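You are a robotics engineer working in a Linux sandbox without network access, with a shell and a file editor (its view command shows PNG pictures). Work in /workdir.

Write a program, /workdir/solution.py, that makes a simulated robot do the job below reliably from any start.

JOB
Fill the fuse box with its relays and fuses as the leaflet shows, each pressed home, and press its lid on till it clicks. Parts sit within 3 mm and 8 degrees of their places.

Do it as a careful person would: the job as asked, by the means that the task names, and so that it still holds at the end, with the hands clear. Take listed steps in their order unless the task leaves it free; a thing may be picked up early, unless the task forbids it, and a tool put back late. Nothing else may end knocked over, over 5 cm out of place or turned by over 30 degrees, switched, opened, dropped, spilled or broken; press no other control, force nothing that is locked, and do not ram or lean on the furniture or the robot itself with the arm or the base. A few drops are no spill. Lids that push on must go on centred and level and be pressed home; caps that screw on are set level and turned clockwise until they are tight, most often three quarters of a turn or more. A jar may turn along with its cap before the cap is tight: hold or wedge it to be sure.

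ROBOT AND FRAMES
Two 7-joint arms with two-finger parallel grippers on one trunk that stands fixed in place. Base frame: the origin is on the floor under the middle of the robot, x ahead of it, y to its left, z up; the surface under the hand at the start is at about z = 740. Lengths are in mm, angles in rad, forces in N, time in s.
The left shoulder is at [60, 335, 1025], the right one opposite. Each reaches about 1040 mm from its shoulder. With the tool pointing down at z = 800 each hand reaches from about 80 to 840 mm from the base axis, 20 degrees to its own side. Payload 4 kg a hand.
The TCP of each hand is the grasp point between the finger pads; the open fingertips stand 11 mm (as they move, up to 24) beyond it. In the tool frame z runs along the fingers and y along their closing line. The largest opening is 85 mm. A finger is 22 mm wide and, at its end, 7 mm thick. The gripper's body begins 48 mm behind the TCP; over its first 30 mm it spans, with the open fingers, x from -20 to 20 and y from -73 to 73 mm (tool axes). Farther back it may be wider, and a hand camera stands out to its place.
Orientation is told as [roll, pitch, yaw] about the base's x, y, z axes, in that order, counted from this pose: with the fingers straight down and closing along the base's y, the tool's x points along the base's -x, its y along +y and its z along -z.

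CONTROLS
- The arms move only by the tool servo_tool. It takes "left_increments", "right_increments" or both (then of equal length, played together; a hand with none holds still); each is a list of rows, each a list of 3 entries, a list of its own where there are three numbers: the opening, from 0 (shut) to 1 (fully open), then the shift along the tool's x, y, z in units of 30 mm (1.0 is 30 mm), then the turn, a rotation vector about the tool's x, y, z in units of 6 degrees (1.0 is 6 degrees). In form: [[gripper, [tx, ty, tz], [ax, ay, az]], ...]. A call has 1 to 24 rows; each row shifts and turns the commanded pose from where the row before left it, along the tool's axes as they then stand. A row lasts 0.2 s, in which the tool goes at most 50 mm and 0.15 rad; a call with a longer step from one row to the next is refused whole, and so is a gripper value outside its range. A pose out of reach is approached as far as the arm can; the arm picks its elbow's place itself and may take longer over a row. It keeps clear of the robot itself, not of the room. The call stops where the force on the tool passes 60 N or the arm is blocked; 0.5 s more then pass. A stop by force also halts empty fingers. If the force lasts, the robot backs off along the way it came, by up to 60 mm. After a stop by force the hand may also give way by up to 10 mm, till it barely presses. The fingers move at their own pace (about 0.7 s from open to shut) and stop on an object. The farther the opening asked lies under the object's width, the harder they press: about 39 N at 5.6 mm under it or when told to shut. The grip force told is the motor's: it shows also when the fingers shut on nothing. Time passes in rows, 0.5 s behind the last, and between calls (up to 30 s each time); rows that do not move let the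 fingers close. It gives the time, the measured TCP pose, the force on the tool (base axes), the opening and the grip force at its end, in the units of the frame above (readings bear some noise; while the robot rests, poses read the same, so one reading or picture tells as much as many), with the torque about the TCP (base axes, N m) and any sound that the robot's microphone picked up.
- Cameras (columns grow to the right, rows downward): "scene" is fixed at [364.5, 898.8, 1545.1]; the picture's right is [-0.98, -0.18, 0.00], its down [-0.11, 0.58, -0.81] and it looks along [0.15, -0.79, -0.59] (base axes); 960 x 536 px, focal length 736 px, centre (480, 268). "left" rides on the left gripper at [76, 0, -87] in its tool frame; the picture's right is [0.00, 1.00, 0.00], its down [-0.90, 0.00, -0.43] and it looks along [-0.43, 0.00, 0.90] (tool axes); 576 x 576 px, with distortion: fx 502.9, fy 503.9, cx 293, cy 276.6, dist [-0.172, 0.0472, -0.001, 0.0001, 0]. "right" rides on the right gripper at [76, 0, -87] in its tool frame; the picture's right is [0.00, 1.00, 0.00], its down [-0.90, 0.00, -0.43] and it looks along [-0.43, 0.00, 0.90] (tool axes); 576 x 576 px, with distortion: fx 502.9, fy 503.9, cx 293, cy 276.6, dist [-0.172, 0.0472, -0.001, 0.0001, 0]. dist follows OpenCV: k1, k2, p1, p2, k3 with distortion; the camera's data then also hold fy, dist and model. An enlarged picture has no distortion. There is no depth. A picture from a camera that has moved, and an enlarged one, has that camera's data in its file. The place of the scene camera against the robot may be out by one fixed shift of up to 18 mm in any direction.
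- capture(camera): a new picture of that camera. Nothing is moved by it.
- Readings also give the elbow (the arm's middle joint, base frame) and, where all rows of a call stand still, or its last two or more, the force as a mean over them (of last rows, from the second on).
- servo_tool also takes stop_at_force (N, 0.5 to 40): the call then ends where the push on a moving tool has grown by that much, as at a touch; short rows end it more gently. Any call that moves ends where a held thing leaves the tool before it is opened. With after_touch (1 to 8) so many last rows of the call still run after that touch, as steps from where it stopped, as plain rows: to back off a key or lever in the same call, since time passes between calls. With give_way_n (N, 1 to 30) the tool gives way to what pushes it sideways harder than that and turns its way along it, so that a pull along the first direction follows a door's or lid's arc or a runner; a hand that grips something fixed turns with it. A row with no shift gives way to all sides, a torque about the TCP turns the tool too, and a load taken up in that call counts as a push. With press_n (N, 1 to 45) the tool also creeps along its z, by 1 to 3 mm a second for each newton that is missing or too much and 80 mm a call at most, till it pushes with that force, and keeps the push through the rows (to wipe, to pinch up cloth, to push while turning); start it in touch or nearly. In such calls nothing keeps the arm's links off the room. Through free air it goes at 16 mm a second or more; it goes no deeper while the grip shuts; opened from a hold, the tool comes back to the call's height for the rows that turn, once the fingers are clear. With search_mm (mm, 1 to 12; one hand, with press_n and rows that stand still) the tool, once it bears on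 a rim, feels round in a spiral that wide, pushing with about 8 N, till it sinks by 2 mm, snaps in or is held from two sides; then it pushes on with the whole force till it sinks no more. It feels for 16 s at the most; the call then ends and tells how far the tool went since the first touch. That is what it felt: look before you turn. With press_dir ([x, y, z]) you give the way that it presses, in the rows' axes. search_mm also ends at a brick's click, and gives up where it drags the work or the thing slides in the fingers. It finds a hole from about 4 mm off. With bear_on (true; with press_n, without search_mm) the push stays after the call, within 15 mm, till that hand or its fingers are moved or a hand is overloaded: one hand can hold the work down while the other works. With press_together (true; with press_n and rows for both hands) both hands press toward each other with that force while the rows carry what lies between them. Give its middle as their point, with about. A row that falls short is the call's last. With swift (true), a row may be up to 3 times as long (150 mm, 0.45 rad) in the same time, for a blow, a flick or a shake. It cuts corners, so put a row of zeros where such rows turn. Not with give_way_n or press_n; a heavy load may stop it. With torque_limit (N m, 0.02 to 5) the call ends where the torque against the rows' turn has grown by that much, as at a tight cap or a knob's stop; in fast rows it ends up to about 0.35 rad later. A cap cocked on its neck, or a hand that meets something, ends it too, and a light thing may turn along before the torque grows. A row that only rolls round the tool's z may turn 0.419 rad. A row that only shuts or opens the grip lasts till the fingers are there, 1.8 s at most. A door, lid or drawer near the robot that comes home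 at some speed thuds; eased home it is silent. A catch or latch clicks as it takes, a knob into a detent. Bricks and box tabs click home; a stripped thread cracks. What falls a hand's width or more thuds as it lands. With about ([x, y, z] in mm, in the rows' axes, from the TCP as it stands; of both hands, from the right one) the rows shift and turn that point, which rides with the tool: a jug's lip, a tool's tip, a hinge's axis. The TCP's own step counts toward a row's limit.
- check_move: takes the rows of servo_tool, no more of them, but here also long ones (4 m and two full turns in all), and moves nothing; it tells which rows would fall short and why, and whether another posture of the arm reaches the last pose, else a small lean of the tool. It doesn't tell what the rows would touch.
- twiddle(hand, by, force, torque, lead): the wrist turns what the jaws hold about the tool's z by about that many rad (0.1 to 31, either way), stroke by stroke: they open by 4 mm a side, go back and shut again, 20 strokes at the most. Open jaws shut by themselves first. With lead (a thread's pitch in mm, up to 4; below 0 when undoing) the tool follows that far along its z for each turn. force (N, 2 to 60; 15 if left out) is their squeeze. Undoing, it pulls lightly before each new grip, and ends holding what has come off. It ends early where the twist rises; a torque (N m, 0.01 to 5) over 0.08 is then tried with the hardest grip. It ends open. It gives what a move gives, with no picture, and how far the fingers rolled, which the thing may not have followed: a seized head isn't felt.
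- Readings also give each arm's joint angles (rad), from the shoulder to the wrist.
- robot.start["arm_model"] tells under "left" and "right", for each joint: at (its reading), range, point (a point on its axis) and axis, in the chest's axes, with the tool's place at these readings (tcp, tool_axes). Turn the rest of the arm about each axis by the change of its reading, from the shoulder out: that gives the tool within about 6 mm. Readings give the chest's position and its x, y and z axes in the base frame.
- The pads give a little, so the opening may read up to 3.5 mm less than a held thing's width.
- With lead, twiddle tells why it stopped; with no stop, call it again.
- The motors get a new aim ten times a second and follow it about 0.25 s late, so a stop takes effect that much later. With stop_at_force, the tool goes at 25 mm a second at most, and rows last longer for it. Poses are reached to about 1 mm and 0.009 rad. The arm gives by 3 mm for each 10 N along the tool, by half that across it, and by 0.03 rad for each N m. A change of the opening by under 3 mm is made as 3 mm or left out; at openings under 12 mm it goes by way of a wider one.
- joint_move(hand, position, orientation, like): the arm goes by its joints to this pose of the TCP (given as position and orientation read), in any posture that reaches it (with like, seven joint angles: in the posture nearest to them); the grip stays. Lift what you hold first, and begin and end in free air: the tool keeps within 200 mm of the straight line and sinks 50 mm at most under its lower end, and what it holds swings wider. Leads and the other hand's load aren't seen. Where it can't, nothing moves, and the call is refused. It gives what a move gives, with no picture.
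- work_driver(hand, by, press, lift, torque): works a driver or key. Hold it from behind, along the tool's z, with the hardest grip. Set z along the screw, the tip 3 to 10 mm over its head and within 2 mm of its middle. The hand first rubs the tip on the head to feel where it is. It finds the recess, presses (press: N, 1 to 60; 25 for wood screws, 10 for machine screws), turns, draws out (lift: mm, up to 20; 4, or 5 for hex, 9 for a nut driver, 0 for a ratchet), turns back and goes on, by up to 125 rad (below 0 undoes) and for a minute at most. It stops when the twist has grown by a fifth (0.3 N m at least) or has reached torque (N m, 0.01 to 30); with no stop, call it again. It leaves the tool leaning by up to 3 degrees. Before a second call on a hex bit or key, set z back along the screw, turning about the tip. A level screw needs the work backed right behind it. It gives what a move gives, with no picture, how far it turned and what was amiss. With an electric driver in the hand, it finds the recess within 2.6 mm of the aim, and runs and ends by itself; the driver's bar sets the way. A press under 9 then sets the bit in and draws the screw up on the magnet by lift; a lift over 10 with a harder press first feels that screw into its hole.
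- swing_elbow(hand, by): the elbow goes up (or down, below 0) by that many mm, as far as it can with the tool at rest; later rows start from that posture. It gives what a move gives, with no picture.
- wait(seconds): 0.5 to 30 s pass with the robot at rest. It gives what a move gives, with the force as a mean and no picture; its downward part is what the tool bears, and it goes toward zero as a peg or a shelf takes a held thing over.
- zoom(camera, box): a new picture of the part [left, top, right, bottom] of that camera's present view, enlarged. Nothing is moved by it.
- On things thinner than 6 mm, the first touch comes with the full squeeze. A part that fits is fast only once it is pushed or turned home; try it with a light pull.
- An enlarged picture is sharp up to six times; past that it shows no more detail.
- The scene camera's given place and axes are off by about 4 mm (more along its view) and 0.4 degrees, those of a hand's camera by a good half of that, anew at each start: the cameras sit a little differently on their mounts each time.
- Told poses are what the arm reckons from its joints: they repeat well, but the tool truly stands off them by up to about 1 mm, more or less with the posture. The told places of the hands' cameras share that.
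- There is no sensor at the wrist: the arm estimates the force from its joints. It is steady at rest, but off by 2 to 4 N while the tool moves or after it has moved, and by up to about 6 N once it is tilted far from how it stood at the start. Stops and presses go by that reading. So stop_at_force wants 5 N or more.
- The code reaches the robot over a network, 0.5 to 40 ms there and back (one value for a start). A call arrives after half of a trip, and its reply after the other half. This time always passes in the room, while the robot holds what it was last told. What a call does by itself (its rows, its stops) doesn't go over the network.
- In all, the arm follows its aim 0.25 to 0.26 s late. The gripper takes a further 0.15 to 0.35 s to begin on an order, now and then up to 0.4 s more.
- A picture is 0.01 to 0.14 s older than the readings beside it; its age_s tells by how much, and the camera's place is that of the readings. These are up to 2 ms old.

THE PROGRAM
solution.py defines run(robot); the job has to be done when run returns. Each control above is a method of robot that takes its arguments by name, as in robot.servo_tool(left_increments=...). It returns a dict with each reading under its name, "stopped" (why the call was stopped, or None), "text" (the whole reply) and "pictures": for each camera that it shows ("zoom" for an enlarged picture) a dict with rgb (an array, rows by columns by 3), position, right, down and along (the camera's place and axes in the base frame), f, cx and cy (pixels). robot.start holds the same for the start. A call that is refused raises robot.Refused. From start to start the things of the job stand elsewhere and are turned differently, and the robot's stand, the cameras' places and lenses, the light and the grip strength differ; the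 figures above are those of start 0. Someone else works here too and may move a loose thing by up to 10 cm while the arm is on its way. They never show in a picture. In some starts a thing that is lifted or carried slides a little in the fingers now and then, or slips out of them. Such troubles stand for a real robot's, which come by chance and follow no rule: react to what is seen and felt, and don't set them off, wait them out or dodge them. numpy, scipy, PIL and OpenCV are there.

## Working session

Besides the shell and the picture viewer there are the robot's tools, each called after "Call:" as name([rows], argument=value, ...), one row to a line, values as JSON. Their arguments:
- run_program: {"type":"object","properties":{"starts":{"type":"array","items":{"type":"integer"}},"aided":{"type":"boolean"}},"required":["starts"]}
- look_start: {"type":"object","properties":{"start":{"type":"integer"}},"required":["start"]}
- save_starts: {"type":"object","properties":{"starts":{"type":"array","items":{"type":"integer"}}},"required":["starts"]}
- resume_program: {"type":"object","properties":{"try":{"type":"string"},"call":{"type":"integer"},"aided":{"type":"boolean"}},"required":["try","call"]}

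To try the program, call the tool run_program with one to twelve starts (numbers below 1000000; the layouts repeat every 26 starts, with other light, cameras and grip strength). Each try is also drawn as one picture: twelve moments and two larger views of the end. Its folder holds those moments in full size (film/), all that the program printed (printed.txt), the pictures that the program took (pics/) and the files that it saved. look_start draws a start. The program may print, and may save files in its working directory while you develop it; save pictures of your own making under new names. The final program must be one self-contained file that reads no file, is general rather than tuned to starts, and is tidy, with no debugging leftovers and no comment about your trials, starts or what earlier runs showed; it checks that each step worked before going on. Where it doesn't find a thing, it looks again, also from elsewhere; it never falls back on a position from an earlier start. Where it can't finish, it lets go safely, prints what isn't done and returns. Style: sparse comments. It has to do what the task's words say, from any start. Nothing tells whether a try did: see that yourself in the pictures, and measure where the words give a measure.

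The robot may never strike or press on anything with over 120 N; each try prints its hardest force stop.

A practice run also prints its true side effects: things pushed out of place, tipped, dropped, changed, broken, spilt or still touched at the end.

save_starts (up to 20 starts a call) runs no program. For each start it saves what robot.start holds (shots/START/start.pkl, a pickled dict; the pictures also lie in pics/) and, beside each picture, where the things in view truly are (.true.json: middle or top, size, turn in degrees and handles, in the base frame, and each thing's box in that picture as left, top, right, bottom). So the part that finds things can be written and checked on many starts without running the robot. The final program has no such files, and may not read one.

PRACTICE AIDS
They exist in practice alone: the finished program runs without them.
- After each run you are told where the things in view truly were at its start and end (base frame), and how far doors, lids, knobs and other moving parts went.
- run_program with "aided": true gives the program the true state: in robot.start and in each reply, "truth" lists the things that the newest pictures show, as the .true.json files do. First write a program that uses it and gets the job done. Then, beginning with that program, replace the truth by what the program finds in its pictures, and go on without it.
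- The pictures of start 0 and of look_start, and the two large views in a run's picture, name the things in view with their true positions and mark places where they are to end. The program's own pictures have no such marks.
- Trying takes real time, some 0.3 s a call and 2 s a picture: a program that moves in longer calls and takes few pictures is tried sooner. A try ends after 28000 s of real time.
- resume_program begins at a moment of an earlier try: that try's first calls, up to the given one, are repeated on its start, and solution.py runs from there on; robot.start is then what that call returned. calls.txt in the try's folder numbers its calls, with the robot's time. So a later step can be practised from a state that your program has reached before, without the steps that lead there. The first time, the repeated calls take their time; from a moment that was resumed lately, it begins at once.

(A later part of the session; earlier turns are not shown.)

```bash
cd /workdir; ls; ls dev src; wc -l src/*; cat dev/mk.sh; cat dev/main.py
```

```text
dev
pics
runs
shots
solution.py
src
start0
tools_sheet.py
view
dev:
all.sh
ba0.py
base0.py
base1.py
brief.sh
c1.py
cal.py
dbg.py
e1.py
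e10.py
e2.py
e3.py
e4.py
e5.py
e6.py
e7.py
e8.py
e9.py
ed.py
fin.py
g1.py
g2.py
ins.sh
j1.py
k1.py
lib.py
m1.py
m2.py
main.py
mk.sh
obs0.pkl
own1.py
p1.py
q1.py
q2.py
q3.py
r1.py
r2.py
rv.py
s1.py
sheet.py
snap.py
sol0.pkl
stub.py
t_res.py
t_stuck.py
t_sunk.py
truth.py

src:
a_geometry.py
b_arm.py
c_view.py
d_box.py
e_parts.py
f_scene.py
g_plan.py
h_job.py
   156 src/a_geometry.py
   250 src/b_arm.py
   108 src/c_view.py
   130 src/d_box.py
   315 src/e_parts.py
   266 src/f_scene.py
   257 src/g_plan.py
   598 src/h_job.py
  2080 total
cd /workdir; cat src/*.py dev/dbg.py dev/main.py > solution.py; python -c "import ast;ast.parse(open('solution.py').read())"; python -m pyflakes solution.py 2>/dev/null | head


import resource, fcntl, ctypes, functools
cv2.setNumThreads(1)
_look, _init, _run, _call, ZOOMS, CALLS = Arm.look, Job.__init__, run, Rig.call, [0], []
CAP = 2700
class Over(BaseException): pass
def heavy(f):
    @functools.wraps(f)
    def g(*a, **k):
        try: locks = [open(f'/tmp/heavy{i}.lock', 'w') for i in range(2)]
        except OSError: return f(*a, **k)
        for l in locks:
            try: fcntl.flock(l, fcntl.LOCK_EX | fcntl.LOCK_NB); break
            except OSError: pass
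        else: fcntl.flock(locks[int(time.time() * 1e6) % 2], fcntl.LOCK_EX)
        try: return f(*a, **k)
        finally:
            try: ctypes.CDLL(None).malloc_trim(0)
            except Exception: pass
            for l in locks: l.close()
    return g
Scene.explore = heavy(Scene.explore)
def look(self, *a):
    v = _look(self, *a); v.meta = dict(n=ZOOMS[0], arm=self.name, f=v.f, centre=v.centre, tool=(v.tool.p, v.tool.R), width=self.width); ZOOMS[0] += 1
    return v
Arm.look = look
def call(self, control, **k):
    st = _call(self, control, **k)
    CALLS.append(pickle.dumps(dict(n=len(CALLS) + 1 + ZOOMS[0], control=control, k=k, st={a: b for a, b in st.items() if a not in ('pictures', 'text', 'truth')}, aim={a.name: (a.aim.p, a.aim.R) for a in (self.left, self.right)})))
    if st.get('heard') and str(st['heard']) != 'snap': DEBUG('    heard', st['heard'], st['time'])
    if st['time'] > CAP: raise Over
    return st
Rig.call = call
def init(self, robot):
    global JOB; _init(self, robot); JOB = self
Job.__init__ = init
def run(robot):
    global OUT; OUT = open('debug.txt', 'w')
    import traceback
    try: _run(robot)
    except Over: print('OVER TIME', [str(p) for p in JOB.scene.parts + [JOB.scene.lid] if not p.seated])
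    except Exception: DEBUG(traceback.format_exc()); print('CRASH')
    DEBUG('END', JOB.rig.state['time'], 'cpu', time.process_time(), 'rss', resource.getrusage(resource.RUSAGE_SELF).ru_maxrss // 1000)
    dbg_save(); pickle.dump([pickle.loads(c) for c in CALLS], open('calls.pkl', 'wb'))
```

```bash
cd /workdir; cat src/f_scene.py
```

```text
# ---------------------------------------------------------------- the scene

TABLE_X, TABLE_Y = (-370, 330), (-560, 540)
LID_EDGES = outline([LID.mark], LID.half[2], 2)
TABLE = block((-900, 900), (-900, 900), (TABLE_LEVEL - 200, TABLE_LEVEL))
WALLS = [block((-900, 900), (-900, -640), (-200, 900)), block((340, 900), (-900, 900), (-200, 900))]
LEAFLET = block((0, 30), (-210, 210), (0, 297))


def slab(x, y, dx, dy, level):
    return block((x - dx / 2, x + dx / 2), (y - dy / 2, y + dy / 2), (level - 0.5, level))


class Relief:
    """The height of the kit on a grid in its frame, with all that stands up widened by a margin."""
    STEP, LOW, HIGH = 0.5, np.array([-120, -370]), np.array([130, 370])

    def __init__(self, kit, shapes, margin):
        self.kit = kit
        height = np.full(((self.HIGH - self.LOW) / self.STEP).astype(int), TABLE_LEVEL, np.float32)
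        for shape in shapes:
            corners = shape.corners()
            (i0, j0), (i1, j1) = ((corners[[0, -1], :2] - self.LOW) / self.STEP + 0.5).astype(int)
            height[i0:i1, j0:j1] = corners[-1, 2]
        disc = cv2.getStructuringElement(cv2.MORPH_ELLIPSE, (2 * round(abs(margin) / self.STEP) + 1,) * 2)
        self.height = (cv2.dilate if margin > 0 else cv2.erode)(height, disc)

    def clearance(self, points):
        local = (points - self.kit.p) @ self.kit.R
        i, j = np.moveaxis(((local[..., :2] - self.LOW) / self.STEP).astype(int), -1, 0)
        return local[..., 2] - self.height.ravel()[np.ravel_multi_index((i, j), self.height.shape, mode="clip")]


class Scene:
    def __init__(self, kit):
        self.kit, self.box = kit, kit
        self.leaflet, self.lid = None, Part(LID, "black")
        self.parts = [Part(kind, colour, (x, y)) for step in STEPS for kind, colour, x, y in step]
        self.rng = np.random.default_rng(0)
        ground = ([BOARD, *FITTINGS, *FUSE_BOX[::-1], HOLDER] + [slab(*pocket, BOARD_LEVEL) for pocket in POCKETS]
                  + [slab(*pocket, HOLDER_LEVEL - 9.5) for pocket in SMALL_POCKETS])
        self.floor, self.core, self.reach = Relief(kit, [BOARD], -1.5), Relief(kit, ground, -1.5), Relief(kit, ground, 4)

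    def seats(self, part):
        """Where the part belongs; a fuse goes in either way round."""
        return [self.box @ Pose([*part.place, part.kind.half[2] - part.kind.sunk], spin(Z, degrees))
                for degrees in ((0,) if part.kind.mark else (0, 180))]

    def follow(self, box):
        """Takes a new measurement of the box; where the board has slid, all that stands on it goes along."""
        if np.linalg.norm(box.p - self.kit.p) > 4:
            slide, board = box @ self.kit.inverse(), BOARD.at(self.kit).grown([0, 0, 60])
            for part in self.parts + [self.lid]:
                if part.pose and board.distance(part.pose.p) < 0:
                    part.pose = slide @ part.pose
            self.kit = self.floor.kit = self.core.kit = self.reach.kit = box
        self.box = box

    def scenery(self, without=None):
        fixed = [(block(TABLE_X, TABLE_Y, (TABLE_LEVEL - 1, TABLE_LEVEL)), "table"), (BOARD, "board"),
                 (BOARD_LABEL, "plain"), (HOLDER, "shade"),
                 (slab(*HOLDER.pose.p[:2], *2 * HOLDER.half[:2], HOLDER_LEVEL + 0.05), "holder")]
        fixed += [(slab(*pocket, HOLDER_LEVEL + 0.1), "shade") for pocket in POCKETS + SMALL_POCKETS]
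        fixed += [(shape, "plain") for shape in FITTINGS]
        shapes = [(shape.at(self.kit), paint) for shape, paint in fixed]
        shapes += [(shape.at(self.box), "plain" if without is self.lid else "black") for shape in FUSE_BOX]
        if self.leaflet:
            shapes.append((LEAFLET.at(self.leaflet), "any"))
        if self.lid.pose and without is not self.lid:
            shapes += [(shape, "black") for shape in self.lid.blocks()]
            shapes.append((slab(*LID.mark, LID.half[2] + 0.1).at(self.lid.pose), "yellow"))
        return shapes

    def read(self, views, without=None, hand=()):
        return [Reading(view, self.scenery(without) + [(shape, "shade") for shape in hand]) for view in views]

    def others(self, part):
        """The things that may be taken for the part in a picture; none is as large as the lid."""
        others = [] if part is self.lid else [other for other in self.parts + [self.lid] if other.pose and other is not part]
        shapes = [b.grown(2 if other is self.lid else 0.4) for other in others for b in other.blocks()]
        return shapes + [LEAFLET.at(self.leaflet).grown(5)] if self.leaflet else shapes

    def room(self, tools, shapes, margin=0.0, without=None):
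        """How far a hand stays from everything at these poses, with the things widened by a margin."""
        fixed = [b.grown([margin, margin, 0]) for b in [TABLE, BOARD, HOLDER] + FUSE_BOX + FITTINGS + WALLS]
        room = gap(fixed, shapes, self.kit.inverse() @ tools)
        if self.leaflet:
            room = np.minimum(room, gap([LEAFLET.grown(10 + margin)], shapes, self.leaflet.inverse() @ tools))
        for part in self.parts + [self.lid]:
            if part.pose and part is not without:
                near = np.linalg.norm(tools.p - part.pose.p, axis=1) < 170 + part.kind.radius
                if near.any():
                    blocks = [b.grown([margin, margin, 0] if part.seated else margin) for b in part.kind.blocks]
                    room[near] = np.minimum(room[near], gap(blocks, shapes, part.pose.inverse() @ tools[near]))
        return room

    def explore(self, views):
        self.balance(self.read(views[::3]))
        self.find_leaflet(self.read(views))
        for pose, match in self.candidates(views, self.lid)[:1]:
            self.lid.pose, self.lid.match = pose, match
        self.locate(self.read(views))

    def balance(self, readings):
        """Sets each camera's colour cast by the table."""
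        for arm in {reading.view.arm for reading in readings}:
            table = np.vstack([reading.table for reading in readings if reading.view.arm is arm]) + 0.01
            arm.cast = arm.cast * (np.median(table / table[:, 1:2], 0) / PAINTS["table"][0]).astype(np.float32)

    def find_leaflet(self, readings):
        x, y = np.arange(100, 340, 2), np.arange(-440, 440, 2)
        points = self.kit(np.stack(np.meshgrid(x, y, TABLE_LEVEL + 1, indexing="ij"), -1)[:, :, 0])
        paper = self.votes(readings, points, lambda r: r.favour("holder"))
        foot = np.zeros((21, 231), np.float32)
        foot[:10], foot[10:, :10], foot[10:, -10:], foot[10:15, 10:-10] = -1, -1, -1, 2
        found = []
        for degrees in range(-20, 21):
            warp = cv2.getRotationMatrix2D((len(y) / 2, len(x) / 2), -degrees, 1)
            turned = cv2.warpAffine(paper.clip(0), warp, paper.shape[::-1])
            _, likeness, _, (j, i) = cv2.minMaxLoc(cv2.matchTemplate(turned, foot, cv2.TM_CCORR))
            j, i = cv2.invertAffineTransform(warp) @ [j + 115, i + 9.5, 1]
            found.append((likeness, self.kit @ Pose([x[0] + 2 * i, y[0] + 2 * j, TABLE_LEVEL], spin(Z, degrees) @ spin(Y, 30))))
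        likeness, self.leaflet = max(found, key=lambda f: f[0])
        return likeness

    @staticmethod
    def votes(readings, points, image, sights=None):
        total, count = np.float32(-0.2), np.float32(1)
        for reading, pixels in zip(readings, sights or Scene.sights(readings, points)):
            total, count = total + np.append(image(reading), 0).astype(np.float32)[pixels], count + (pixels >= 0)
        return total / count

    @staticmethod
    def sights(readings, points):
        """For each picture, the number of the pixel that shows each point, or -1."""
        def pixels_of(reading, points):
            view = reading.view
            pixels = np.ravel_multi_index(np.round(view.project(points).T[::-1]).astype(int), view.open.shape, mode="clip").T
            seen = view.open.ravel()[pixels] * reading.depth.ravel()[pixels] > np.linalg.norm(points - view.camera.p, axis=-1) - 4
            return np.where(seen, pixels, -1).astype(np.int32)
        return [np.array([pixels_of(reading, row) for row in points]) for reading in readings]

    def likely_places(self, readings, points, sights, part):
        """The spots where most pictures show a patch of the part's size and colour."""
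        others = self.others(part)

        def patches(reading):
            blur = 0.2 * part.kind.radius * reading.view.scale(points.mean((0, 1, 2)))
            favour = np.minimum(reading.favour(part.colour), 1 - reading.view.cover(others))
            return cv2.GaussianBlur(favour, (0, 0), np.clip(blur, 1, 25))

        votes = self.votes(readings, points, patches, sights)
        flat = votes.max(-1)
        peaks = np.argwhere((flat == ndimage.maximum_filter(flat, 2 * int(part.kind.radius / 5) + 1)) & (flat > -0.25))
        return [points[ij][votes[ij].argmax()] for ij in sorted(map(tuple, peaks), key=lambda ij: -flat[ij])]

    def grid(self, x, y):
        levels = [-41.5, -37, -33, -28, -23, -17.5, -12, -6, 3, 12]
        x, y = np.arange(max(x[0], TABLE_X[0] + 50), x[1], 3), np.arange(*y, 3)
        return self.kit(np.stack(np.meshgrid(x, y, levels, indexing="ij"), -1))

    def vacant(self, part, pose):
        return all(shape.distance(pose.p) > 1 for shape in self.others(part))

    def locate(self, readings):
        """Seeks all the parts, the bigger and the clearer ones first."""
        points, fits = self.grid((-290, 240), (-440, 480)), []
        sights = self.sights(readings, points)
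        for kind, (extra, least) in itertools.product((CUBE, SLIM, LARGE, SMALL), ((1, 0.42), (7, 0.17))):
            wanted = [part for part in self.parts if part.kind is kind and not part.pose]
            for colour, part in {part.colour: part for part in wanted}.items():
                twins = [other for other in wanted if other.colour == colour]
                for place in self.likely_places(readings, points, sights, part)[:len(twins) + extra]:
                    fits.append((*self.fit(readings, part, place), twins))
            for pose, match, twins in sorted(fits, key=lambda fit: -fit[1]):
                part = next((part for part in twins if not part.pose), None)
                if part and match > least and self.vacant(part, pose):
                    part.pose, part.match = pose, match
        DEBUG("found", [(str(p), p.pose and p.pose.p.round().tolist(), round(float(p.match), 2)) for p in self.parts + [self.lid]])

    def candidates(self, views, part, place=None, reach=135):
        """The poses that a part may have about a place, with their matches, the best first."""
        if len(views) < 2:
            return []
        readings = self.read(views, part)
        if part is self.lid:
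            spots = [self.dark_patch(readings)] + ([] if place is None else [np.r_[place[:2], z] for z in (770, 810)])
        else:
            points = self.grid(*(self.kit.inverse()(place)[:2, None] + [-reach, reach]))
            spots = self.likely_places(readings, points, self.sights(readings, points), part)
        fits = sorted((self.fit(readings, part, spot) for spot in spots[:5]), key=lambda fit: -fit[1])
        DEBUG("    candidates", [(p and p.p.round().tolist(), round(float(m), 2)) for p, m in fits])
        return [(pose, match) for pose, match in fits[:2] if match > 0.1 and self.vacant(part, pose)]

    def dark_patch(self, readings):
        """Where the pictures show most black beside the fuse box."""
        x, y = np.arange(-290, 280, 4), np.arange(-560, 520, 4)
        points = self.kit(np.stack(np.meshgrid(x, y, BOARD_LEVEL + 2 * LID.half[2], indexing="ij"), -1)[:, :, 0])
        others = self.others(self.lid) + [b.at(self.kit).grown(3) for b in FUSE_BOX]
        dark = self.votes(readings, points, lambda r: r.favour("black") * (1 - r.view.cover(others)))
        return points[np.unravel_index(cv2.blur(dark, (30, 30)).argmax(), dark.shape)] - Z * LID.half[2]

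    def unrest(self, kind, p, R):
        """A cost for poses that sink into the ground, float over it or stand askew."""
        points = p[:, None] + kind.hull @ R.transpose(0, 2, 1)
        gaps, floor = self.core.clearance(points), self.floor.clearance(points[:, 27:]).min(1)
        askew = np.degrees(np.arccos(np.abs(R[:, 2]).max(1).clip(0, 1)))
        return (0.04 * np.clip(-gaps[:, :27].min(1) - 1, 0, 4) + 0.003 * np.clip(-gaps[:, 27:].min(1) - 1, 0, 4)
                + 0.03 * np.clip(-floor - 1, 0, 4) + 0.02 * np.clip(self.reach.clearance(points).min(1) - 1.5, 0, 4)
                + 0.004 * np.clip(gaps.min(1) - 1, 0, 4) + 0.025 * askew / (askew + 8))

    def fit(self, readings, part, place):
        """The part's pose near a place, however it lies, and how well the pictures bear it out."""
        kind, rng = part.kind, self.rng
        evidence = Evidence(readings, part, place, 24 / kind.radius ** 0.9, self.others(part))
        if evidence.count < min(3, len(readings)):
            return None, 0
        penalty = partial(self.unrest, kind)
        flat = spin(Z, rng.uniform(0, 360, 500)) @ Rotation.create_group("O").as_matrix()[rng.integers(24, size=500)]
        R = np.vstack([flat, Rotation.random(700, rng).as_matrix()])
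        p = place + rng.normal(0, 0.1 * kind.radius, (len(R), 3))
        size = kind.radius / 12
        p, R = evolve(partial(evidence.score, trim=False, penalty=penalty), p, R,
                      [(keep, size * s, 0.13 * s) for keep, s in ((40, 1.5), (30, 1.3), (20, 1), (14, 0.8), (8, 0.6), (5, 0.5), (3, 0.4))], rng)
        R = np.vstack([r @ kind.likenesses for r in R[:2]])
        p = np.repeat(p[:2], len(kind.likenesses), 0)
        p, R = evolve(partial(evidence.score, trim=True, penalty=penalty), p, R,
                      [(keep, size * s, 0.1 * s) for keep, s in ((16, 0.6), (12, 0.5), (6, 0.4), (4, 0.3), (2, 0.2), (1, 0.15))], rng)
        pose = Pose(p[0], R[0])
        return pose, evidence.match(pose) - 2 * penalty(p[:1], R[:1])[0]

    def refine(self, readings, part, guess, penalty, loose=1.0, turns=None, drops=(0,), freedom=1):
        """Sharpens a pose by close pictures. Gives the pose, the match and the lead over other ways round."""
        kind = part.kind
        turns = kind.likenesses if turns is None else turns

        def alike(R, other):
            return (angle(R[..., 2], other[:, 2]) < 40) & ((angle(R[..., 0], other[:, 0]) < 40) | (not kind.mark))

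        def cost(p, R):
            return penalty(p, R) + min(part.lead, 0.06) * ~alike(R, guess.R)

        p, R = np.repeat(guess.p - np.outer(drops, Z), len(turns), 0), np.tile(guess.R @ turns, (len(drops), 1, 1))
        size = np.sqrt(kind.radius / 12)
        for sharpness, schedule in ((24, [(32, 1.2 * loose), (24, 0.8 * loose), (16, 0.6), (12, 0.5)]),
                                    (52, [(12, 0.4), (8, 0.3), (8, 0.2), (8, 0.12), (8, 0.08)])):
            evidence = Evidence(readings, part, p[0], sharpness / kind.radius ** 0.8, self.others(part))
            if not evidence.count:
                return guess, 0, 0
            score = partial(evidence.score, trim=True, penalty=cost, bar=0.4)
            p, R = evolve(score, p, R, [(keep, size * s, 0.1 * s / size) for keep, s in schedule], self.rng, freedom)
        marks, pose = score(p, R), Pose(p[0], R[0])
        return pose, evidence.match(pose), marks[0] - np.max(marks[~alike(R, pose.R)], initial=marks[0] - 0.1)

    def settle(self, readings, part, guess):
        """Likewise for a lying part, which is taken to lie flat unless the pictures speak against it."""
        penalty = partial(self.unrest, part.kind)
        pose, match, lead = self.refine(readings, part, guess, penalty, drops=(0, 3))
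        R = levelling(pose.R) @ pose.R
        flat = Pose(pose.p - Z * (self.core.clearance(pose.p) + (part.kind.hull @ R[2]).min()), R)
        flat, flat_match, _ = self.refine(readings, part, flat, penalty, 1, np.eye(3)[None], freedom=[1, 1, 0.15, 0, 0, 1])
        costs = penalty(np.array([pose.p, flat.p]), np.array([pose.R, flat.R]))
        DEBUG("      free", round(match, 2), "flat", round(flat_match, 2), costs, "askew", degrees_between(R, pose.R).round(), "dz", round(pose.p[2] - flat.p[2], 1))
        return (flat, flat_match, lead) if flat_match - 2 * costs[1] + 0.1 > match - 2 * costs[0] else (pose, match, lead)
```

```bash
cd /workdir; cat src/h_job.py | head -330
```

```text
# ---------------------------------------------------------------- the job

CRUISE = BOX_TOP + 85
TIME_LIMIT = 5000
# How well it is known how the part sits in the fingers.
SURE, UNSURE, ROUGH = range(3)
# Survey views: place in the kit's frame, azimuth, incline and distance.
SURVEY = {"right": [(0, 0, 0, 18.5, 190), (-90, -100, 0, 20, 350), (70, -80, 0, 28, 350), (30, -250, 0, 15, 340),
                    (0, 0, -90, 18.5, 190), (60, -140, 180, 3, 350), (60, 90, 180, 3, 340), (40, 70, 90, 25, 330),
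                    (-90, 100, 90, 28, 340), (0, 0, 90, 30, 200)],
          "left": [(-110, 240, 0, 22, 350), (70, 250, 0, 30, 350), (0, 30, -30, 42, 270), (70, 290, 180, 5, 330),
                   (-70, 210, 180, 18, 330), (60, 230, -80, 25, 330), (-100, 220, -80, 25, 330), (0, 30, -90, 30, 290),
                   (0, 30, -60, 30, 240)]}
# To search: the middles of the table's stretches, and the azimuths, inclines and distances of the views of each.
STRETCHES = np.array(list(itertools.product((350, 570, 780), range(-500, 421, 230))))
ROUND = ((0, 35, 330), (70, 28, 330), (180, 8, 330), (-70, 28, 330), (0, 12, 280))


def between_pads(tool, guess, slack):
    """A cost for poses of a held part that the pads would not allow."""
    closing = tool.R[:, 1]

    def penalty(p, R):
        misses = np.array([np.degrees(np.arccos(np.abs(closing @ R)[:, :2].max(1).clip(0, 1))) / 1.5,
                           (p - guess.p) @ closing / slack, np.linalg.norm(p - guess.p, axis=1) / 3])
        return 0.01 * np.sum(misses ** 2 / (1 + np.abs(misses)), 0)
    return penalty


class Job:
    def __init__(self, robot):
        self.rig = Rig(robot)
        self.arms = (self.rig.left, self.rig.right)
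        self.scene = None
        self.holder = self.load = self.hold = None
        self.doubt = SURE

    def other(self, arm):
        return self.arms[arm is self.arms[0]]

    # ---- moving

    def bodies(self, arm, tools):
        """The hand and its load, each as poses and blocks."""
        hand = tools, fingers(max(arm.width, arm.opening)) + HAND_BODY
        return [hand, (tools @ self.hold.tool.inverse(), self.load.kind.blocks)] if arm is self.holder else [hand]

    def room(self, arm, tools):
        other, rooms = self.other(arm), []
        for poses, shapes in self.bodies(arm, tools):
            rooms += [gap(blocks, shapes, pose.inverse() @ poses) for pose, blocks in self.bodies(other, other.pose)]
            rooms += [self.scene.room(poses, shapes, 0, self.load)] if self.scene else []
        return np.min(rooms, 0)

    def best_way(self, arm, goal):
        """Of several ways to a pose the first that is clear and that the joints allow: its flaw, poses and elbow swings."""
        def raised(pose):
            return arm.within_reach(pose + Z * max(level - pose.p[2], 0))

        def closeness(way):
            poses = stack([start] + arm.route(way + [goal], 12))
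            room, span = self.room(arm, poses), arm.posture(poses.p, poses.R)[0]
            return max(min(room[0], room[-1], 14) - 1 - room.min(), 0) + max(span.max() - max(span[0], 726), 0) / 12

        start, joints, aside = arm.pose, np.array(arm.read("joint angles")), [450, 200 * arm.side, 960]
        level = max(CRUISE, goal.p[2] + 4) if self.load and self.load.kind is LID else CRUISE
        ways = [[], [start.back(40), goal.back(40)]] if np.linalg.norm(goal.p - start.p) < 150 else []
        ways += [[raised(start), raised(goal)], [raised(start), raised(Pose(start.p, goal.R)), raised(goal)]]
        ways += [[raised(start.back(60)), Pose(aside, R), raised(goal.back(60))] for R in (goal.R, self.parking(arm).R, start.R)]
        best, allowed = (np.inf,), np.clip(arm.linkage.unease(joints[None])[0] + 0.1, 1, 1.5)
        for flaw, way in sorted(zip(map(closeness, ways), ways), key=lambda pair: pair[0]):
            if flaw < best[0]:
                poses = arm.route(way + [goal])
                unease, swings = arm.linkage.rehearse(joints, poses)
                best = min(best, (flaw + 5 * (unease > allowed) * unease, poses, swings), key=lambda plan: plan[0])
        return best

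    def travel(self, arm, goal):
        for attempt in range(3):
            flaw, poses, swings = self.best_way(arm, goal)
            if flaw > 5 or attempt == 2:
                DEBUG("   change posture", arm.name, round(flaw, 1), arm.pose.p, goal.p, np.degrees(arm.read("joint angles")).round(), np.array(arm.posture(goal.p, goal.R)))
                self.change_posture(arm, goal)
                flaw, poses, swings = self.best_way(arm, goal)
                DEBUG("     now", round(flaw, 1), arm.pose.p, np.degrees(arm.read("joint angles")).round())
            arrived = arm.glide(poses, swings)
            blocked = self.rig.state["stopped"]
            if not arrived: DEBUG("   travel stopped", arm.name, blocked, goal.p, arm.pose.p, np.array(arm.posture(goal.p, goal.R)), arm.read("joint angles"))
            self.check_load()
            if arrived or not blocked and np.linalg.norm(gap_between(arm.pose, goal) / np.repeat([6, 0.04], 3)) < 1:
                return
            if blocked:
                arm.move(arm.within_reach(arm.pose.back(25) + Z * 25))
        arm.missed.append(goal)
        raise Trouble(f"the {arm.name} hand does not get there")

    def change_posture(self, arm, goal):
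        def high(pose):
            return arm.within_reach(Pose([np.clip(pose.p[0], 450, 520), pose.p[1], 970], pose.R))

        arm.move(arm.pose.back(40) + Z * 20, high(arm.pose))
        parking = self.parking(arm)
        any(arm.swing_to(pose) for pose in (high(goal), high(parking), high(Pose(arm.pose.p, parking.R)), parking + Z * 150))
        self.check_load()

    @staticmethod
    def parking(arm):
        return Pose([380, 400 * arm.side, 930], spin(Z, -90 * arm.side) @ DOWN)

    def park(self, arm):
        if np.linalg.norm(arm.pose.p - self.parking(arm).p) > 20:
            self.travel(arm, self.parking(arm))

    def check_load(self):
        """Follows the held part, and tells when it has shifted in the fingers or gone from them."""
        if not self.holder:
            return
        arm, part = self.holder, self.load
        part.pose = arm.pose @ self.hold.tool.inverse()
        if not arm.holds or arm.emptied:
            self.holder = self.load = None
            part.lost = True
            raise Trouble(f"the {part} has slipped out of the fingers")
        if self.doubt < ROUGH and not self.grips(arm, self.hold):
            self.doubt = ROUGH
            raise Trouble(f"the {part} has turned in the fingers")

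    @staticmethod
    def grips(arm, hold):
        return -3.6 < arm.width - hold.width < 1.5

    # ---- looking

    def look_from(self, arm, place, azimuth, incline, distance, rolls=(0, 45, -45, 90, -90, 180)):
        poses = stack([view_pose(place, azimuth, incline, distance, roll) for roll in rolls])
        cost = effort(arm, poses) + np.abs(rolls) / 400 + NEVER * (self.room(arm, poses) < 20)
        if cost.min() >= NEVER:
            return []
        arm.opening = 85
        try:
            self.travel(arm, poses[cost.argmin()])
        except Trouble:
            return []
        return [arm.look()]

    def find_box(self):
        arm = self.rig.right
        self.park(self.rig.left)
        for place in (None, (620, -150), (620, 50), (620, -350), (480, -150)):
            for view in self.look_from(arm, np.r_[place, BOX_TOP], 0, 18, 360) if place else [arm.look()]:
                below = view.on_level(view.centre * [1, 0.8], BOX_TOP) if place else [620, -150, BOX_TOP]
                likeness, box = match_box(view, Pose(below), 200, range(-12, 13, 3))
                DEBUG("box", likeness, box.p)
                if likeness > 0.4:
                    return box
        raise Trouble("the fuse box is not in sight")

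    def tour(self, kit):
        views = []
        for arm in self.arms[::-1]:
            self.park(self.other(arm))
            for k, (x, y, *way) in enumerate(SURVEY[arm.name]):
                rolled = {"rolls": (90, -90, -135)} if arm is self.rig.left and k == 8 else {}
                views += self.look_from(arm, kit([x, y, -14]), *way, **rolled)
        return views

    def survey(self):
        kit = self.find_box()
        views = self.tour(kit)
        self.scene = Scene(calibrate(views, kit))
        self.scene.explore(views)

    def overhead(self, place):
        """The arm that best reaches over a place, and a pose for it there."""
        tools = Pose(place, spin(Z, range(0, 360, 30)) @ DOWN).back(25)
        costs = [effort(arm, tools) + degrees_between(tools.R, arm.pose.R) / 300 + np.linalg.norm(place - arm.shoulder) / 100
                 for arm in self.arms]
        which, yaw = np.unravel_index(np.argmin(costs), np.shape(costs))
        return self.arms[which], tools[yaw]

    def search(self, part):
        """Looks for a part stretch by stretch, beginning where it was last."""
        scene = self.scene
        last = part.pose.p if part.pose else scene.kit([-50, 180, 0])
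        places = [last[:2]] + sorted(STRETCHES, key=lambda place: np.linalg.norm(place - last[:2]))
        for place in np.c_[places, [BOX_TOP - 30] * len(places)]:
            part.pose, arm = None, self.overhead(place)[0]
            self.park(self.other(arm))
            home = np.degrees(np.arctan2(*(place - arm.shoulder)[1::-1]))
            views = [view for azimuth, *way in ROUND for view in self.look_from(arm, place, home + azimuth, *way)]
            for pose, match in scene.candidates(views, part, place):
                part.pose, part.match, part.lead, part.lost = pose, match, 0, False
                arm, final = self.overhead(pose.p)
                with suppress(Trouble):
                    return self.study(arm, part, final)
        part.pose = None
        raise Trouble(f"the {part} is not in sight")

    def close_looks(self, arm, part, final, way):
        """Two enlarged pictures of the part from different sides, ending near the pose that the hand is to take."""
        centre, arm.opening = part.pose.p, 85
        orbits = [(0, 0)] + list(itertools.product(range(0, 360, 45), (22, 42)))
        poses = stack([(final + way * rise).turned(spin(final.R @ spin(Z, azimuth) @ X, degrees), centre)
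                       for rise in np.add((40, 65, 100), 110 * (part.kind is LID)) for azimuth, degrees in orbits])
        eyes = (poses @ CAMERA).p
        screens = [shape for shape, _ in self.scene.scenery(part)] + self.scene.others(part) + self.held_by(arm)
        screens = [shape for shape in screens if shape.distance(centre) < 90]
        points = part.pose(part.kind.skin[::9])
        cost = (effort(arm, poses) + 3 * crowding(self.room(arm, poses) / 5) + np.linalg.norm(poses.p - final.p, axis=1) / 250
                + degrees_between(poses.R, final.R) / 100 + (angle(eyes - centre, Z) / 70) ** 4
                + [3 * hidden(eye, points, screens, 1.5).mean() for eye in eyes])
        rays = eyes - centre
        pairs = cost[:, None] + 1.3 * cost + 3 * (1 - angle(rays[:, None], rays) / 45).clip(0)
        if pairs.min() >= NEVER:
            raise Trouble(f"there is no close view of the {part}")
        views = []
        for k in np.unravel_index(pairs.argmin(), pairs.shape):
            self.travel(arm, poses[k])
            views.append(arm.look(centre, part.kind.radius * 1.3 + part.kind.pin_length + 8))
        return views

    def held_by(self, looker):
        return [shape.at(self.holder.pose) for shape in self.holder.hand()] if self.holder not in (None, looker) else []

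    def study(self, arm, part, final):
        """Measures a lying part from close by."""
        scene, guess, enough = self.scene, part.pose, np.clip(part.match - 0.05, 0.36, 0.52)
        self.park(self.other(arm))
        views = self.close_looks(arm, part, final, way_out(final))
        readings = scene.read(views, part)
        pose, match, lead = scene.settle(readings, part, guess)
        SHOW("study", readings, part, guess, pose, match, lead)
        if match < 0.55:
            part.lead = 0
            for other, _ in scene.candidates(views, part, guess.p, 30)[:1]:
                pose, match, lead = max((pose, match, lead), scene.settle(readings, part, other), key=lambda fit: fit[1])
                SHOW("restudy", readings, part, guess, pose, match, lead)
        if match < enough:
            part.lost = True
            raise Trouble(f"the {part} is no longer where it was")
        part.pose, part.match, part.lead = pose, match, lead

    def study_load(self, final):
        """The free hand measures the part that the other one holds."""
        part, looker = self.load, self.other(self.holder)
        views = self.close_looks(looker, part, final, -final.R[:, 2])
        self.check_load()
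        readings = self.scene.read(views, part, self.held_by(looker))
        pose, match, lead = self.scene.refine(readings, part, part.pose, between_pads(self.holder.pose, part.pose, 1.2), 1.5)
        SHOW("held", readings, part, part.pose, pose, match, lead)
        if match < 0.35:
            self.doubt = ROUGH
            raise Trouble(f"the {part} does not sit in the fingers as it should")
        part.pose, part.lead = pose, lead
        self.hold = settled(part.kind, pose.inverse() @ self.holder.pose)

    # ---- handling

    def choose(self, part, tries):
        """Plans how to pick a part up, and corrects the plan by a close look from there."""
        planner, shunned = Planner(self.scene, self.arms, part), partial(self.shunned, tries)
        pick = planner.pick(shunned)
        for _ in range(3):
            arm, planned = (pick.arm, part.pose @ pick.hold.tool) if pick.arm else self.overhead(part.pose.p)
            self.study(arm, part, planned)
            pick = planner.pick(lambda hand, tools: shunned(hand, tools) + (hand is not arm)
                                + degrees_between(tools.R, planned.R) / 200)
            if not pick.arm:
                raise Stuck(f"there is no room to take the {part}")
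            if pick.arm is arm and degrees_between((part.pose @ pick.hold.tool).R, planned.R) < 50:
                break
        return pick

    def pick_up(self, part, tries):
        pick = self.choose(part, tries)
        arm, final = pick.arm, part.pose @ pick.hold.tool
        way = way_out(final)
        DEBUG("  pick", arm.name, round(pick.cost, 1), "rough" * pick.rough, "w", pick.hold.width, "bite", pick.hold.bite.round(1), "spare", pick.spare, "tilt", angle(final.R[:, 2], -Z).round())
        tries.append((arm, final))
        self.park(self.other(arm))
        self.grasp(arm, part, final + way * -np.clip(4 - pick.hold.bite, 0, 1), way, pick, self.pinch)
        self.doubt = ROUGH if pick.rough or pick.hold.bite < 2.3 else SURE
        if not arm.move(arm.pose + 18 * way, step=4, stop_at_force=25) or not arm.holds:
            self.release(way)
            raise Trouble(f"the {part} does not come along")
        arm.move(arm.within_reach(arm.pose + Z * 35))
        self.check_load()

    @staticmethod
    def shunned(tries, arm, tools):
        """A cost for holds like those that have failed."""
        return sum(nearness(tools, pose, 4, 20) for hand, pose in tries if hand is arm)

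    @staticmethod
    def pinch(part, pick):
        """Closes the more gently the less the pads bite on, as a hard squeeze would shoot the part out."""
        arm, hold = pick.arm, pick.hold
        firm = hold.width < 7 or hold.bite > 4.5 and not pick.rough
        arm.grip(0 if firm else max(hold.width - max(0.06 * hold.bite * part.kind.radius, 1.3), 0))
        while arm.opening > max(hold.width - (12 if pick.rough else 2), 0) and not arm.holds:
            arm.grip(max(arm.opening - 3.2, 0))

    def grasp(self, arm, part, final, way, pick, close=None):
        """Closes a hand on the part; where it does not grip, the hand draws back."""
        hold = pick.hold
        arm.opening = hold.opening(pick.spare)
        self.travel(arm, final + 32 * way)
        arm.grip(arm.opening)
        depth = np.clip(np.max((part.pose(part.kind.skin) - final.p) @ way) + tip_reach(arm.opening) + 3, 8, 28)
        arm.move(final + depth * way, step=6)
        before = arm.pose.p - final.p - depth * way
        arm.move(final, step=4, stop_at_force=8)
        reached, force, stopped = arm.pose, arm.read("ft_force"), self.rig.state["stopped"]
        if np.linalg.norm(reached.p - final.p) < max(2.4, 1.5 + 0.2 * hold.bite):
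            close(part, pick) if close else arm.grip(0)
            DEBUG("   grasp", "off", before @ final.R, (reached.p - final.p) @ final.R, (arm.pose.p - final.p) @ final.R, "F", force, arm.read("ft_force"), "width", arm.width, "of", hold.width, "asked", round(arm.opening, 1), "grip", arm.read("grip_force"), bool(stopped))
            if arm.holds and (pick.rough or self.grips(arm, hold)):
                tool = part.pose.inverse() @ reached
                self.holder, self.load, arm.emptied = arm, part, False
                self.hold = Hold(tool, hold.width, hold.bite) if pick.rough else settled(part.kind, tool)
                return
            arm.grip(hold.opening(pick.spare))
        DEBUG("   grasp failed", "off", before @ final.R, (reached.p - final.p) @ final.R, "F", force, bool(stopped))
        arm.move(arm.within_reach(final + 35 * way), step=12)
        raise Trouble(f"the fingers did not close on the {part}")

    def release(self, way, spare=3.5):
        arm, self.holder, self.load = self.holder, None, None
```

```bash
cd /workdir; sed -n 331,600p src/h_job.py
```

```text
        arm.grip(max(arm.width + 2 * spare + 1, 12.5))
        arm.move(arm.pose + 15 * way, arm.within_reach(arm.pose + 45 * way), step=15)

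    def meeting(self, taker, take):
        """Where the part is to be for both hands to get at it."""
        giver, a, b = self.holder, self.hold.tool.R[:, 2], take.R[:, 2]
        upright = frame(-Z, -giver.side * Y) @ frame(a + b, a - b).T
        x, z, yaw, pitch, lean = np.array(list(itertools.product((410, 460), (835, 870, 910), range(-40, 41, 20), (-15, 0, 15, 30),
                                                                 (-15, 0, 15))), float).T
        poses = Pose(np.c_[x, 0 * x, z + 100 * (self.load.kind is LID)], spin(Z, yaw) @ spin(Y, -pitch) @ spin(X, lean) @ upright)
        cost = (x + z) / 200 + (yaw / 60) ** 2 + (pitch / 40) ** 2 + (lean / 40) ** 2
        for arm, tools in ((giver, poses @ self.hold.tool), (taker, poses @ take), (taker, poses @ take.back(50))):
            cost += 2 * effort(arm, tools) + crowding(self.scene.room(tools, fingers(60) + HAND_BODY, 0, self.load) / 10)
        if cost.min() >= NEVER:
            self.doubt = ROUGH
            raise Trouble("the hands cannot meet")
        return poses[cost.argmin()]

    def present(self, take):
        """Shows the part to the free hand, which comes at it from the side given."""
        holder, looker = self.holder, self.other(self.holder)
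        goal = self.meeting(looker, take) @ self.hold.tool
        far, askew = np.linalg.norm(goal.p - holder.pose.p), degrees_between(goal.R, holder.pose.R)
        if far > 5 or askew > 3:
            if np.linalg.norm(looker.pose.p - goal.p) < 150:
                looker.move(looker.pose.back(60))
            if far > 100 or askew > 45:
                self.park(looker)
            self.travel(holder, goal)
        self.study_load(self.load.pose @ take)

    def hand_over(self, planner):
        giver, taker, part = self.holder, self.other(self.holder), self.load

        def awkward(tool):
            final = part.pose @ tool
            return min(effort(taker, final), 1.5) + degrees_between(final.R, taker.pose.R) / 200

        take = planner.next_hold(giver, self.hold)[1]
        for _ in range(3):
            self.present(take.tool)
            cost, take = planner.next_hold(giver, self.hold, awkward)
            if cost > planner.DETOUR:
                return
            final = part.pose @ take.tool
            if effort(taker, final) < 1.3 and degrees_between(final.R, taker.pose.R) < 70:
                break
        else:
            self.doubt = ROUGH
            raise Trouble(f"the other hand cannot get at the {part}")
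        DEBUG("  hand over to", taker.name, round(cost, 1), "w", take.width, "bite", take.bite.round(1), "giver bite", self.hold.bite.round(1))
        given = self.hold
        spare = next(s for s in (6, 4.5, 3.5) if s == 3.5 or gap(given.hand(0), take.hand(s), (given.tool.inverse() @ take.tool)[None]) > 1.5)
        self.doubt += 1
        self.grasp(taker, part, final, -final.R[:, 2], Pick(cost, taker, take, spare))
        self.doubt = SURE
        giver.grip(given.opening(3.5))
        giver.move(giver.pose.back(15), giver.pose.back(60), step=15)
        self.check_load()

    def put_down(self):
        """Lays the part on a free spot of the table that both hands reach."""
        arm, part, scene = self.holder, self.load, self.scene
        self.park(self.other(arm))
        self.check_load()
        level = levelling(part.pose.R)
        level = np.eye(3) if self.doubt == ROUGH or angle(level @ arm.pose.R[:, 2], -Z) > 40 else level
        level = swing(arm.pose.R[:, 2], -Z) if angle(level @ arm.pose.R[:, 2], -Z) > 51 else level
        x, y, yaw = np.array(list(itertools.product(range(340, 461, 20), range(-160, 161, 20), range(0, 360, 30))), float).T
        R = spin(Z, yaw) @ level @ part.pose.R
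        lowest = min((part.kind.skin @ R[0, 2]).min(), min((b.corners() @ R[0, 2]).min() for b in
                                                           (f.at(self.hold.tool) for f in fingers(arm.width))))
        poses = Pose(np.c_[x, y, 0 * x + scene.kit.p[2] + TABLE_LEVEL - lowest], R)
        apart = np.min([shape.distance(poses.p) for shape in scene.others(part) + [BOARD.at(scene.kit)]], 0)
        tools = poses @ self.hold.tool
        cost = (effort(arm, tools) + (max(75, part.kind.radius + 15) - apart).clip(0) / 10 + np.hypot(x - 420, y - 40) / 300
                + 0.5 * R[:, 1, 2] + degrees_between(tools.R, arm.pose.R) / 400)
        goal = tools[cost.argmin()]
        DEBUG("  put down", goal.p, apart[cost.argmin()].round())
        self.travel(arm, goal + Z * 25)
        arm.move(goal, step=3, stop_at_force=6)
        self.check_load()
        self.release(Z, 6)
        part.lead, part.match = 0, 1

    def measure_box(self, arm):
        scene = self.scene
        screens = [shape.grown(1) for part in scene.parts + [scene.lid] if part.pose for shape in part.blocks()]
        view = arm.look()
        stayed, slid = (fit_edges([view], MARK_EDGES, guess, [1.2, 1.2, 0.8, 0.002, 0.002, 0.008], (2, 1.4, 0.9), screens)
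                        for guess in (scene.box, match_box(view, scene.box, 18, (-3, -1.5, 0, 1.5, 3))[1]))
        box, share = slid if slid[1] > stayed[1] + 0.12 else stayed
        DEBUG("   box", (scene.kit.inverse() @ box).p, turn_of(scene.kit.R.T @ box.R) * 1e3, round(share, 2))
        if share > 0.12:
            scene.follow(box)

    def measure_lid(self, arm):
        """The hand's own camera finds the label of the lid that it holds."""
        lid = self.scene.lid
        pose, share = fit_edges([arm.look()], LID_EDGES, lid.pose, [3, 3, 0.7, 0.01, 0.01, 0.02], (6, 3, 1.5, 1))
        DEBUG("   lid in hand", (lid.pose.inverse() @ pose).p, turn_of(lid.pose.R.T @ pose.R) * 1e3, round(share, 2))
        if share > 0.2:
            lid.pose = pose
            self.hold = Hold(pose.inverse() @ arm.pose, self.hold.width, self.hold.bite)

    def measure_load(self, arm):
        """The hand's own camera checks on the part that it holds."""
        part = self.load
        readings = self.scene.read([arm.look(part.pose.p, part.kind.radius * 1.3 + part.kind.pin_length + 8)], part)
        pose, match, lead = self.scene.refine(readings, part, part.pose, between_pads(arm.pose, part.pose, 0.6), 1.5, np.eye(3)[None])
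        SHOW("own", readings, part, part.pose, pose, match, lead) if match else 0
        if match > 0.42:
            self.hold = Hold(pose.inverse() @ arm.pose, self.hold.width, self.hold.bite)

    def insert(self, planner):
        arm, part, scene = self.holder, self.load, self.scene
        way, depth = planner.best_seat(arm, self.hold), part.kind.pin_length + part.kind.sunk
        if arm.opening:
            arm.grip(0)
        self.park(self.other(arm))
        self.travel(arm, scene.seats(part)[way] @ self.hold.tool + Z * HOVER)
        if part is scene.lid:
            self.measure_lid(arm)
        else:
            self.measure_box(arm)
            self.measure_load(arm)
        seat = scene.seats(part)[way]
        home = seat @ self.hold.tool
        arm.move(home + Z * (depth + 14), step=8)
        arm.move(home + Z * (depth + 4), step=4)
        self.rig.heard = False
        DEBUG("   over", (arm.pose.p - home.p) @ home.R, turn_of(arm.pose.R @ home.R.T) * 1e3, "tilt", angle(home.R[:, 2], -Z).round(), "bite", self.hold.bite.round(1), "grip", arm.read("grip_force"))
        arm.move(home, step=1.5, stop_at_force=8)
        touch, rim = arm.pose, home.p[2] + (part.kind.pin_length or depth)
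        DEBUG("   touch", round(arm.pose.p[2] - home.p[2], 1), "of", depth, arm.read("ft_force"), self.rig.heard)
        self.check_load()
        if touch.p[2] > rim - 3 and not self.rig.heard:
            found = arm.feel_in(16)
            DEBUG("   search", round(arm.pose.p[2] - home.p[2], 1), arm.read("ft_force"), (arm.pose.p - home.p) * [1, 1, 0] @ home.R, str(self.rig.state["stopped"])[29:70], self.rig.heard, self.rig.state["time"])
            if not found and not self.rig.heard and arm.pose.p[2] < rim - 2.5:
                arm.move(Pose(np.r_[touch.p[:2], arm.pose.p[2]], touch.R), step=2)
        entered = arm.pose.p[2] < rim - 2.5
        if entered and not self.rig.heard:
            arm.push(arm.pose.p[2] - home.p[2] + 16, 30)
            DEBUG("   push", round(arm.pose.p[2] - home.p[2], 1), (arm.pose.p - home.p) * [1, 1, 0] @ home.R, arm.read("ft_force"), self.rig.heard)
        if entered or self.rig.heard:
            self.release(Z, 2.5)
            part.pose, part.seated = seat, self.rig.heard and part is not scene.lid
            return part.seated or self.press(part)
        arm.move(arm.within_reach(arm.pose + Z * HOVER), step=8)
        self.doubt, part.lead = self.doubt + 1, 0
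        self.check_load()
        raise Trouble(f"the {part} did not go in")

    def press(self, part):
        """Presses a part that stands in its place home with the shut fingertips."""
        head = part.pose(Z * max(b.corners()[:, 2].max() for b in part.kind.blocks))
        tools = Pose(head, spin(Z, range(0, 360, 90)) @ part.pose.R @ DOWN).back(tip_reach(0))
        costs = [effort(arm, tools) + degrees_between(tools.R, arm.pose.R) / 300 + np.linalg.norm(arm.pose.p - head) / 300
                 for arm in self.arms]
        which, yaw = np.unravel_index(np.argmin(costs), np.shape(costs))
        arm, home = self.arms[which], tools[yaw]
        self.park(self.other(arm))
        arm.opening = 0
        self.travel(arm, home + Z * 35)
        arm.grip(0)
        arm.move(home + Z * 14, step=6)
        arm.move(home + Z * -3, step=1.5, stop_at_force=7)
        DEBUG("   press from", round(arm.pose.p[2] - home.p[2], 1), arm.name, bool(self.rig.state["stopped"]), self.rig.heard)
        if arm.pose.p[2] - home.p[2] < part.kind.pin_length + part.kind.sunk - 1:
            arm.push(arm.pose.p[2] - home.p[2] + 18, 38)
        DEBUG("   pressed", round(arm.pose.p[2] - home.p[2], 1), arm.read("ft_force"), (arm.pose.p - home.p)[:2], self.rig.heard)
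        arm.move(home + Z * 45, step=15)
        part.seated, part.lead = self.rig.heard, 0
        if not part.seated:
            part.pose += 4 * Z
            raise Trouble(f"the {part} does not click")

    def advance(self, part, tries):
        """Takes the next step with a part."""
        if not self.holder:
            if part.lost or not part.pose:
                self.search(part)
            return self.pick_up(part, tries)
        self.check_load()
        if self.doubt >= ROUGH:
            return self.put_down()
        planner = Planner(self.scene, self.arms, part)
        onward, take = planner.next_hold(self.holder, self.hold)
        if self.doubt and onward < NEVER:
            self.present(take.tool)
            onward = planner.next_hold(self.holder, self.hold)[0]
        costs = [planner.DETOUR, planner.seating_cost(self.holder, self.hold[None])[0], onward]
        DEBUG("  costs", np.round(costs, 1), "doubt", self.doubt)
        (self.put_down, partial(self.insert, planner), partial(self.hand_over, planner))[np.argmin(costs)]()

    def let_go(self):
        """Leaves the hands empty; at the last the part is set down right where it is."""
        for _ in range(3):
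            with suppress(Trouble):
                return self.holder and self.put_down()
            self.doubt = ROUGH
        if arm := self.holder:
            arm.move(arm.pose + Z * (BOX_TOP + TABLE_LEVEL - arm.pose.p[2]), step=4, stop_at_force=6)
            self.load.pose, self.load.lost = arm.pose @ self.hold.tool.inverse(), True
            self.release(Z, 6)

    def clear_way(self, part):
        """Takes the nearest loose part that can be taken away from beside this one."""
        loose = [other for other in self.scene.parts if other.pose and other is not part and not other.seated]
        for other in sorted(loose, key=lambda other: np.linalg.norm(other.pose.p - part.pose.p)):
            if np.linalg.norm(other.pose.p - part.pose.p) < 70 and Planner(self.scene, self.arms, other).pick().arm:
                DEBUG("  clearing", other)
                self.pick_up(other, [])
                return self.put_down()
        raise Stuck(f"there is no room to take the {part}")

    def install(self, part):
        tries, setbacks, hemmed_in = [], 0, False
        for _ in range(30):
            if part.seated or setbacks > 7 or self.rig.state["time"] > TIME_LIMIT:
                break
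            try:
                if self.load not in (None, part):
                    self.put_down()
                elif hemmed_in:
                    hemmed_in = False
                    self.clear_way(part)
                else:
                    self.advance(part, tries)
            except (Trouble, ValueError) as trouble:
                DEBUG("  TROUBLE", trouble, self.rig.state["time"], "" if isinstance(trouble, Trouble) else "BUG " + __import__("traceback").format_exc())
                setbacks, hemmed_in = setbacks + (1 if part.pose else 8), isinstance(trouble, Stuck)
        self.let_go()

    def fill(self):
        """Goes through the leaflet's steps in their order, the easiest part of each step first."""
        for kind, _ in itertools.product((CUBE, SLIM, LARGE, SMALL), range(3)):
            todo = [part for part in self.scene.parts if part.kind is kind and not part.seated]
            while todo:
                costs = []
                for part in todo:
                    costs.append(Planner(self.scene, self.arms, part).pick().cost if part.pose else 50)
                    if costs[-1] < 4.5:
                        break
                part = todo.pop(np.argmin(costs))
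                DEBUG(part, part.pose and part.pose.p, "t", self.rig.state["time"])
                self.install(part)

    def work(self):
        self.survey()
        self.fill()
        if all(part.seated for part in self.scene.parts):
            DEBUG("lid", "t", self.rig.state["time"])
            self.install(self.scene.lid)
        for arm in self.arms:
            self.park(arm)


def run(robot):
    job = Job(robot)
    try:
        job.work()
    except Trouble as trouble:
        print(f"Stopped: {trouble}.")
    undone = [str(part) for part in job.scene.parts + [job.scene.lid] if not part.seated] if job.scene else ["everything"]
    if undone:
        print("Not done:", ", ".join(undone))
```

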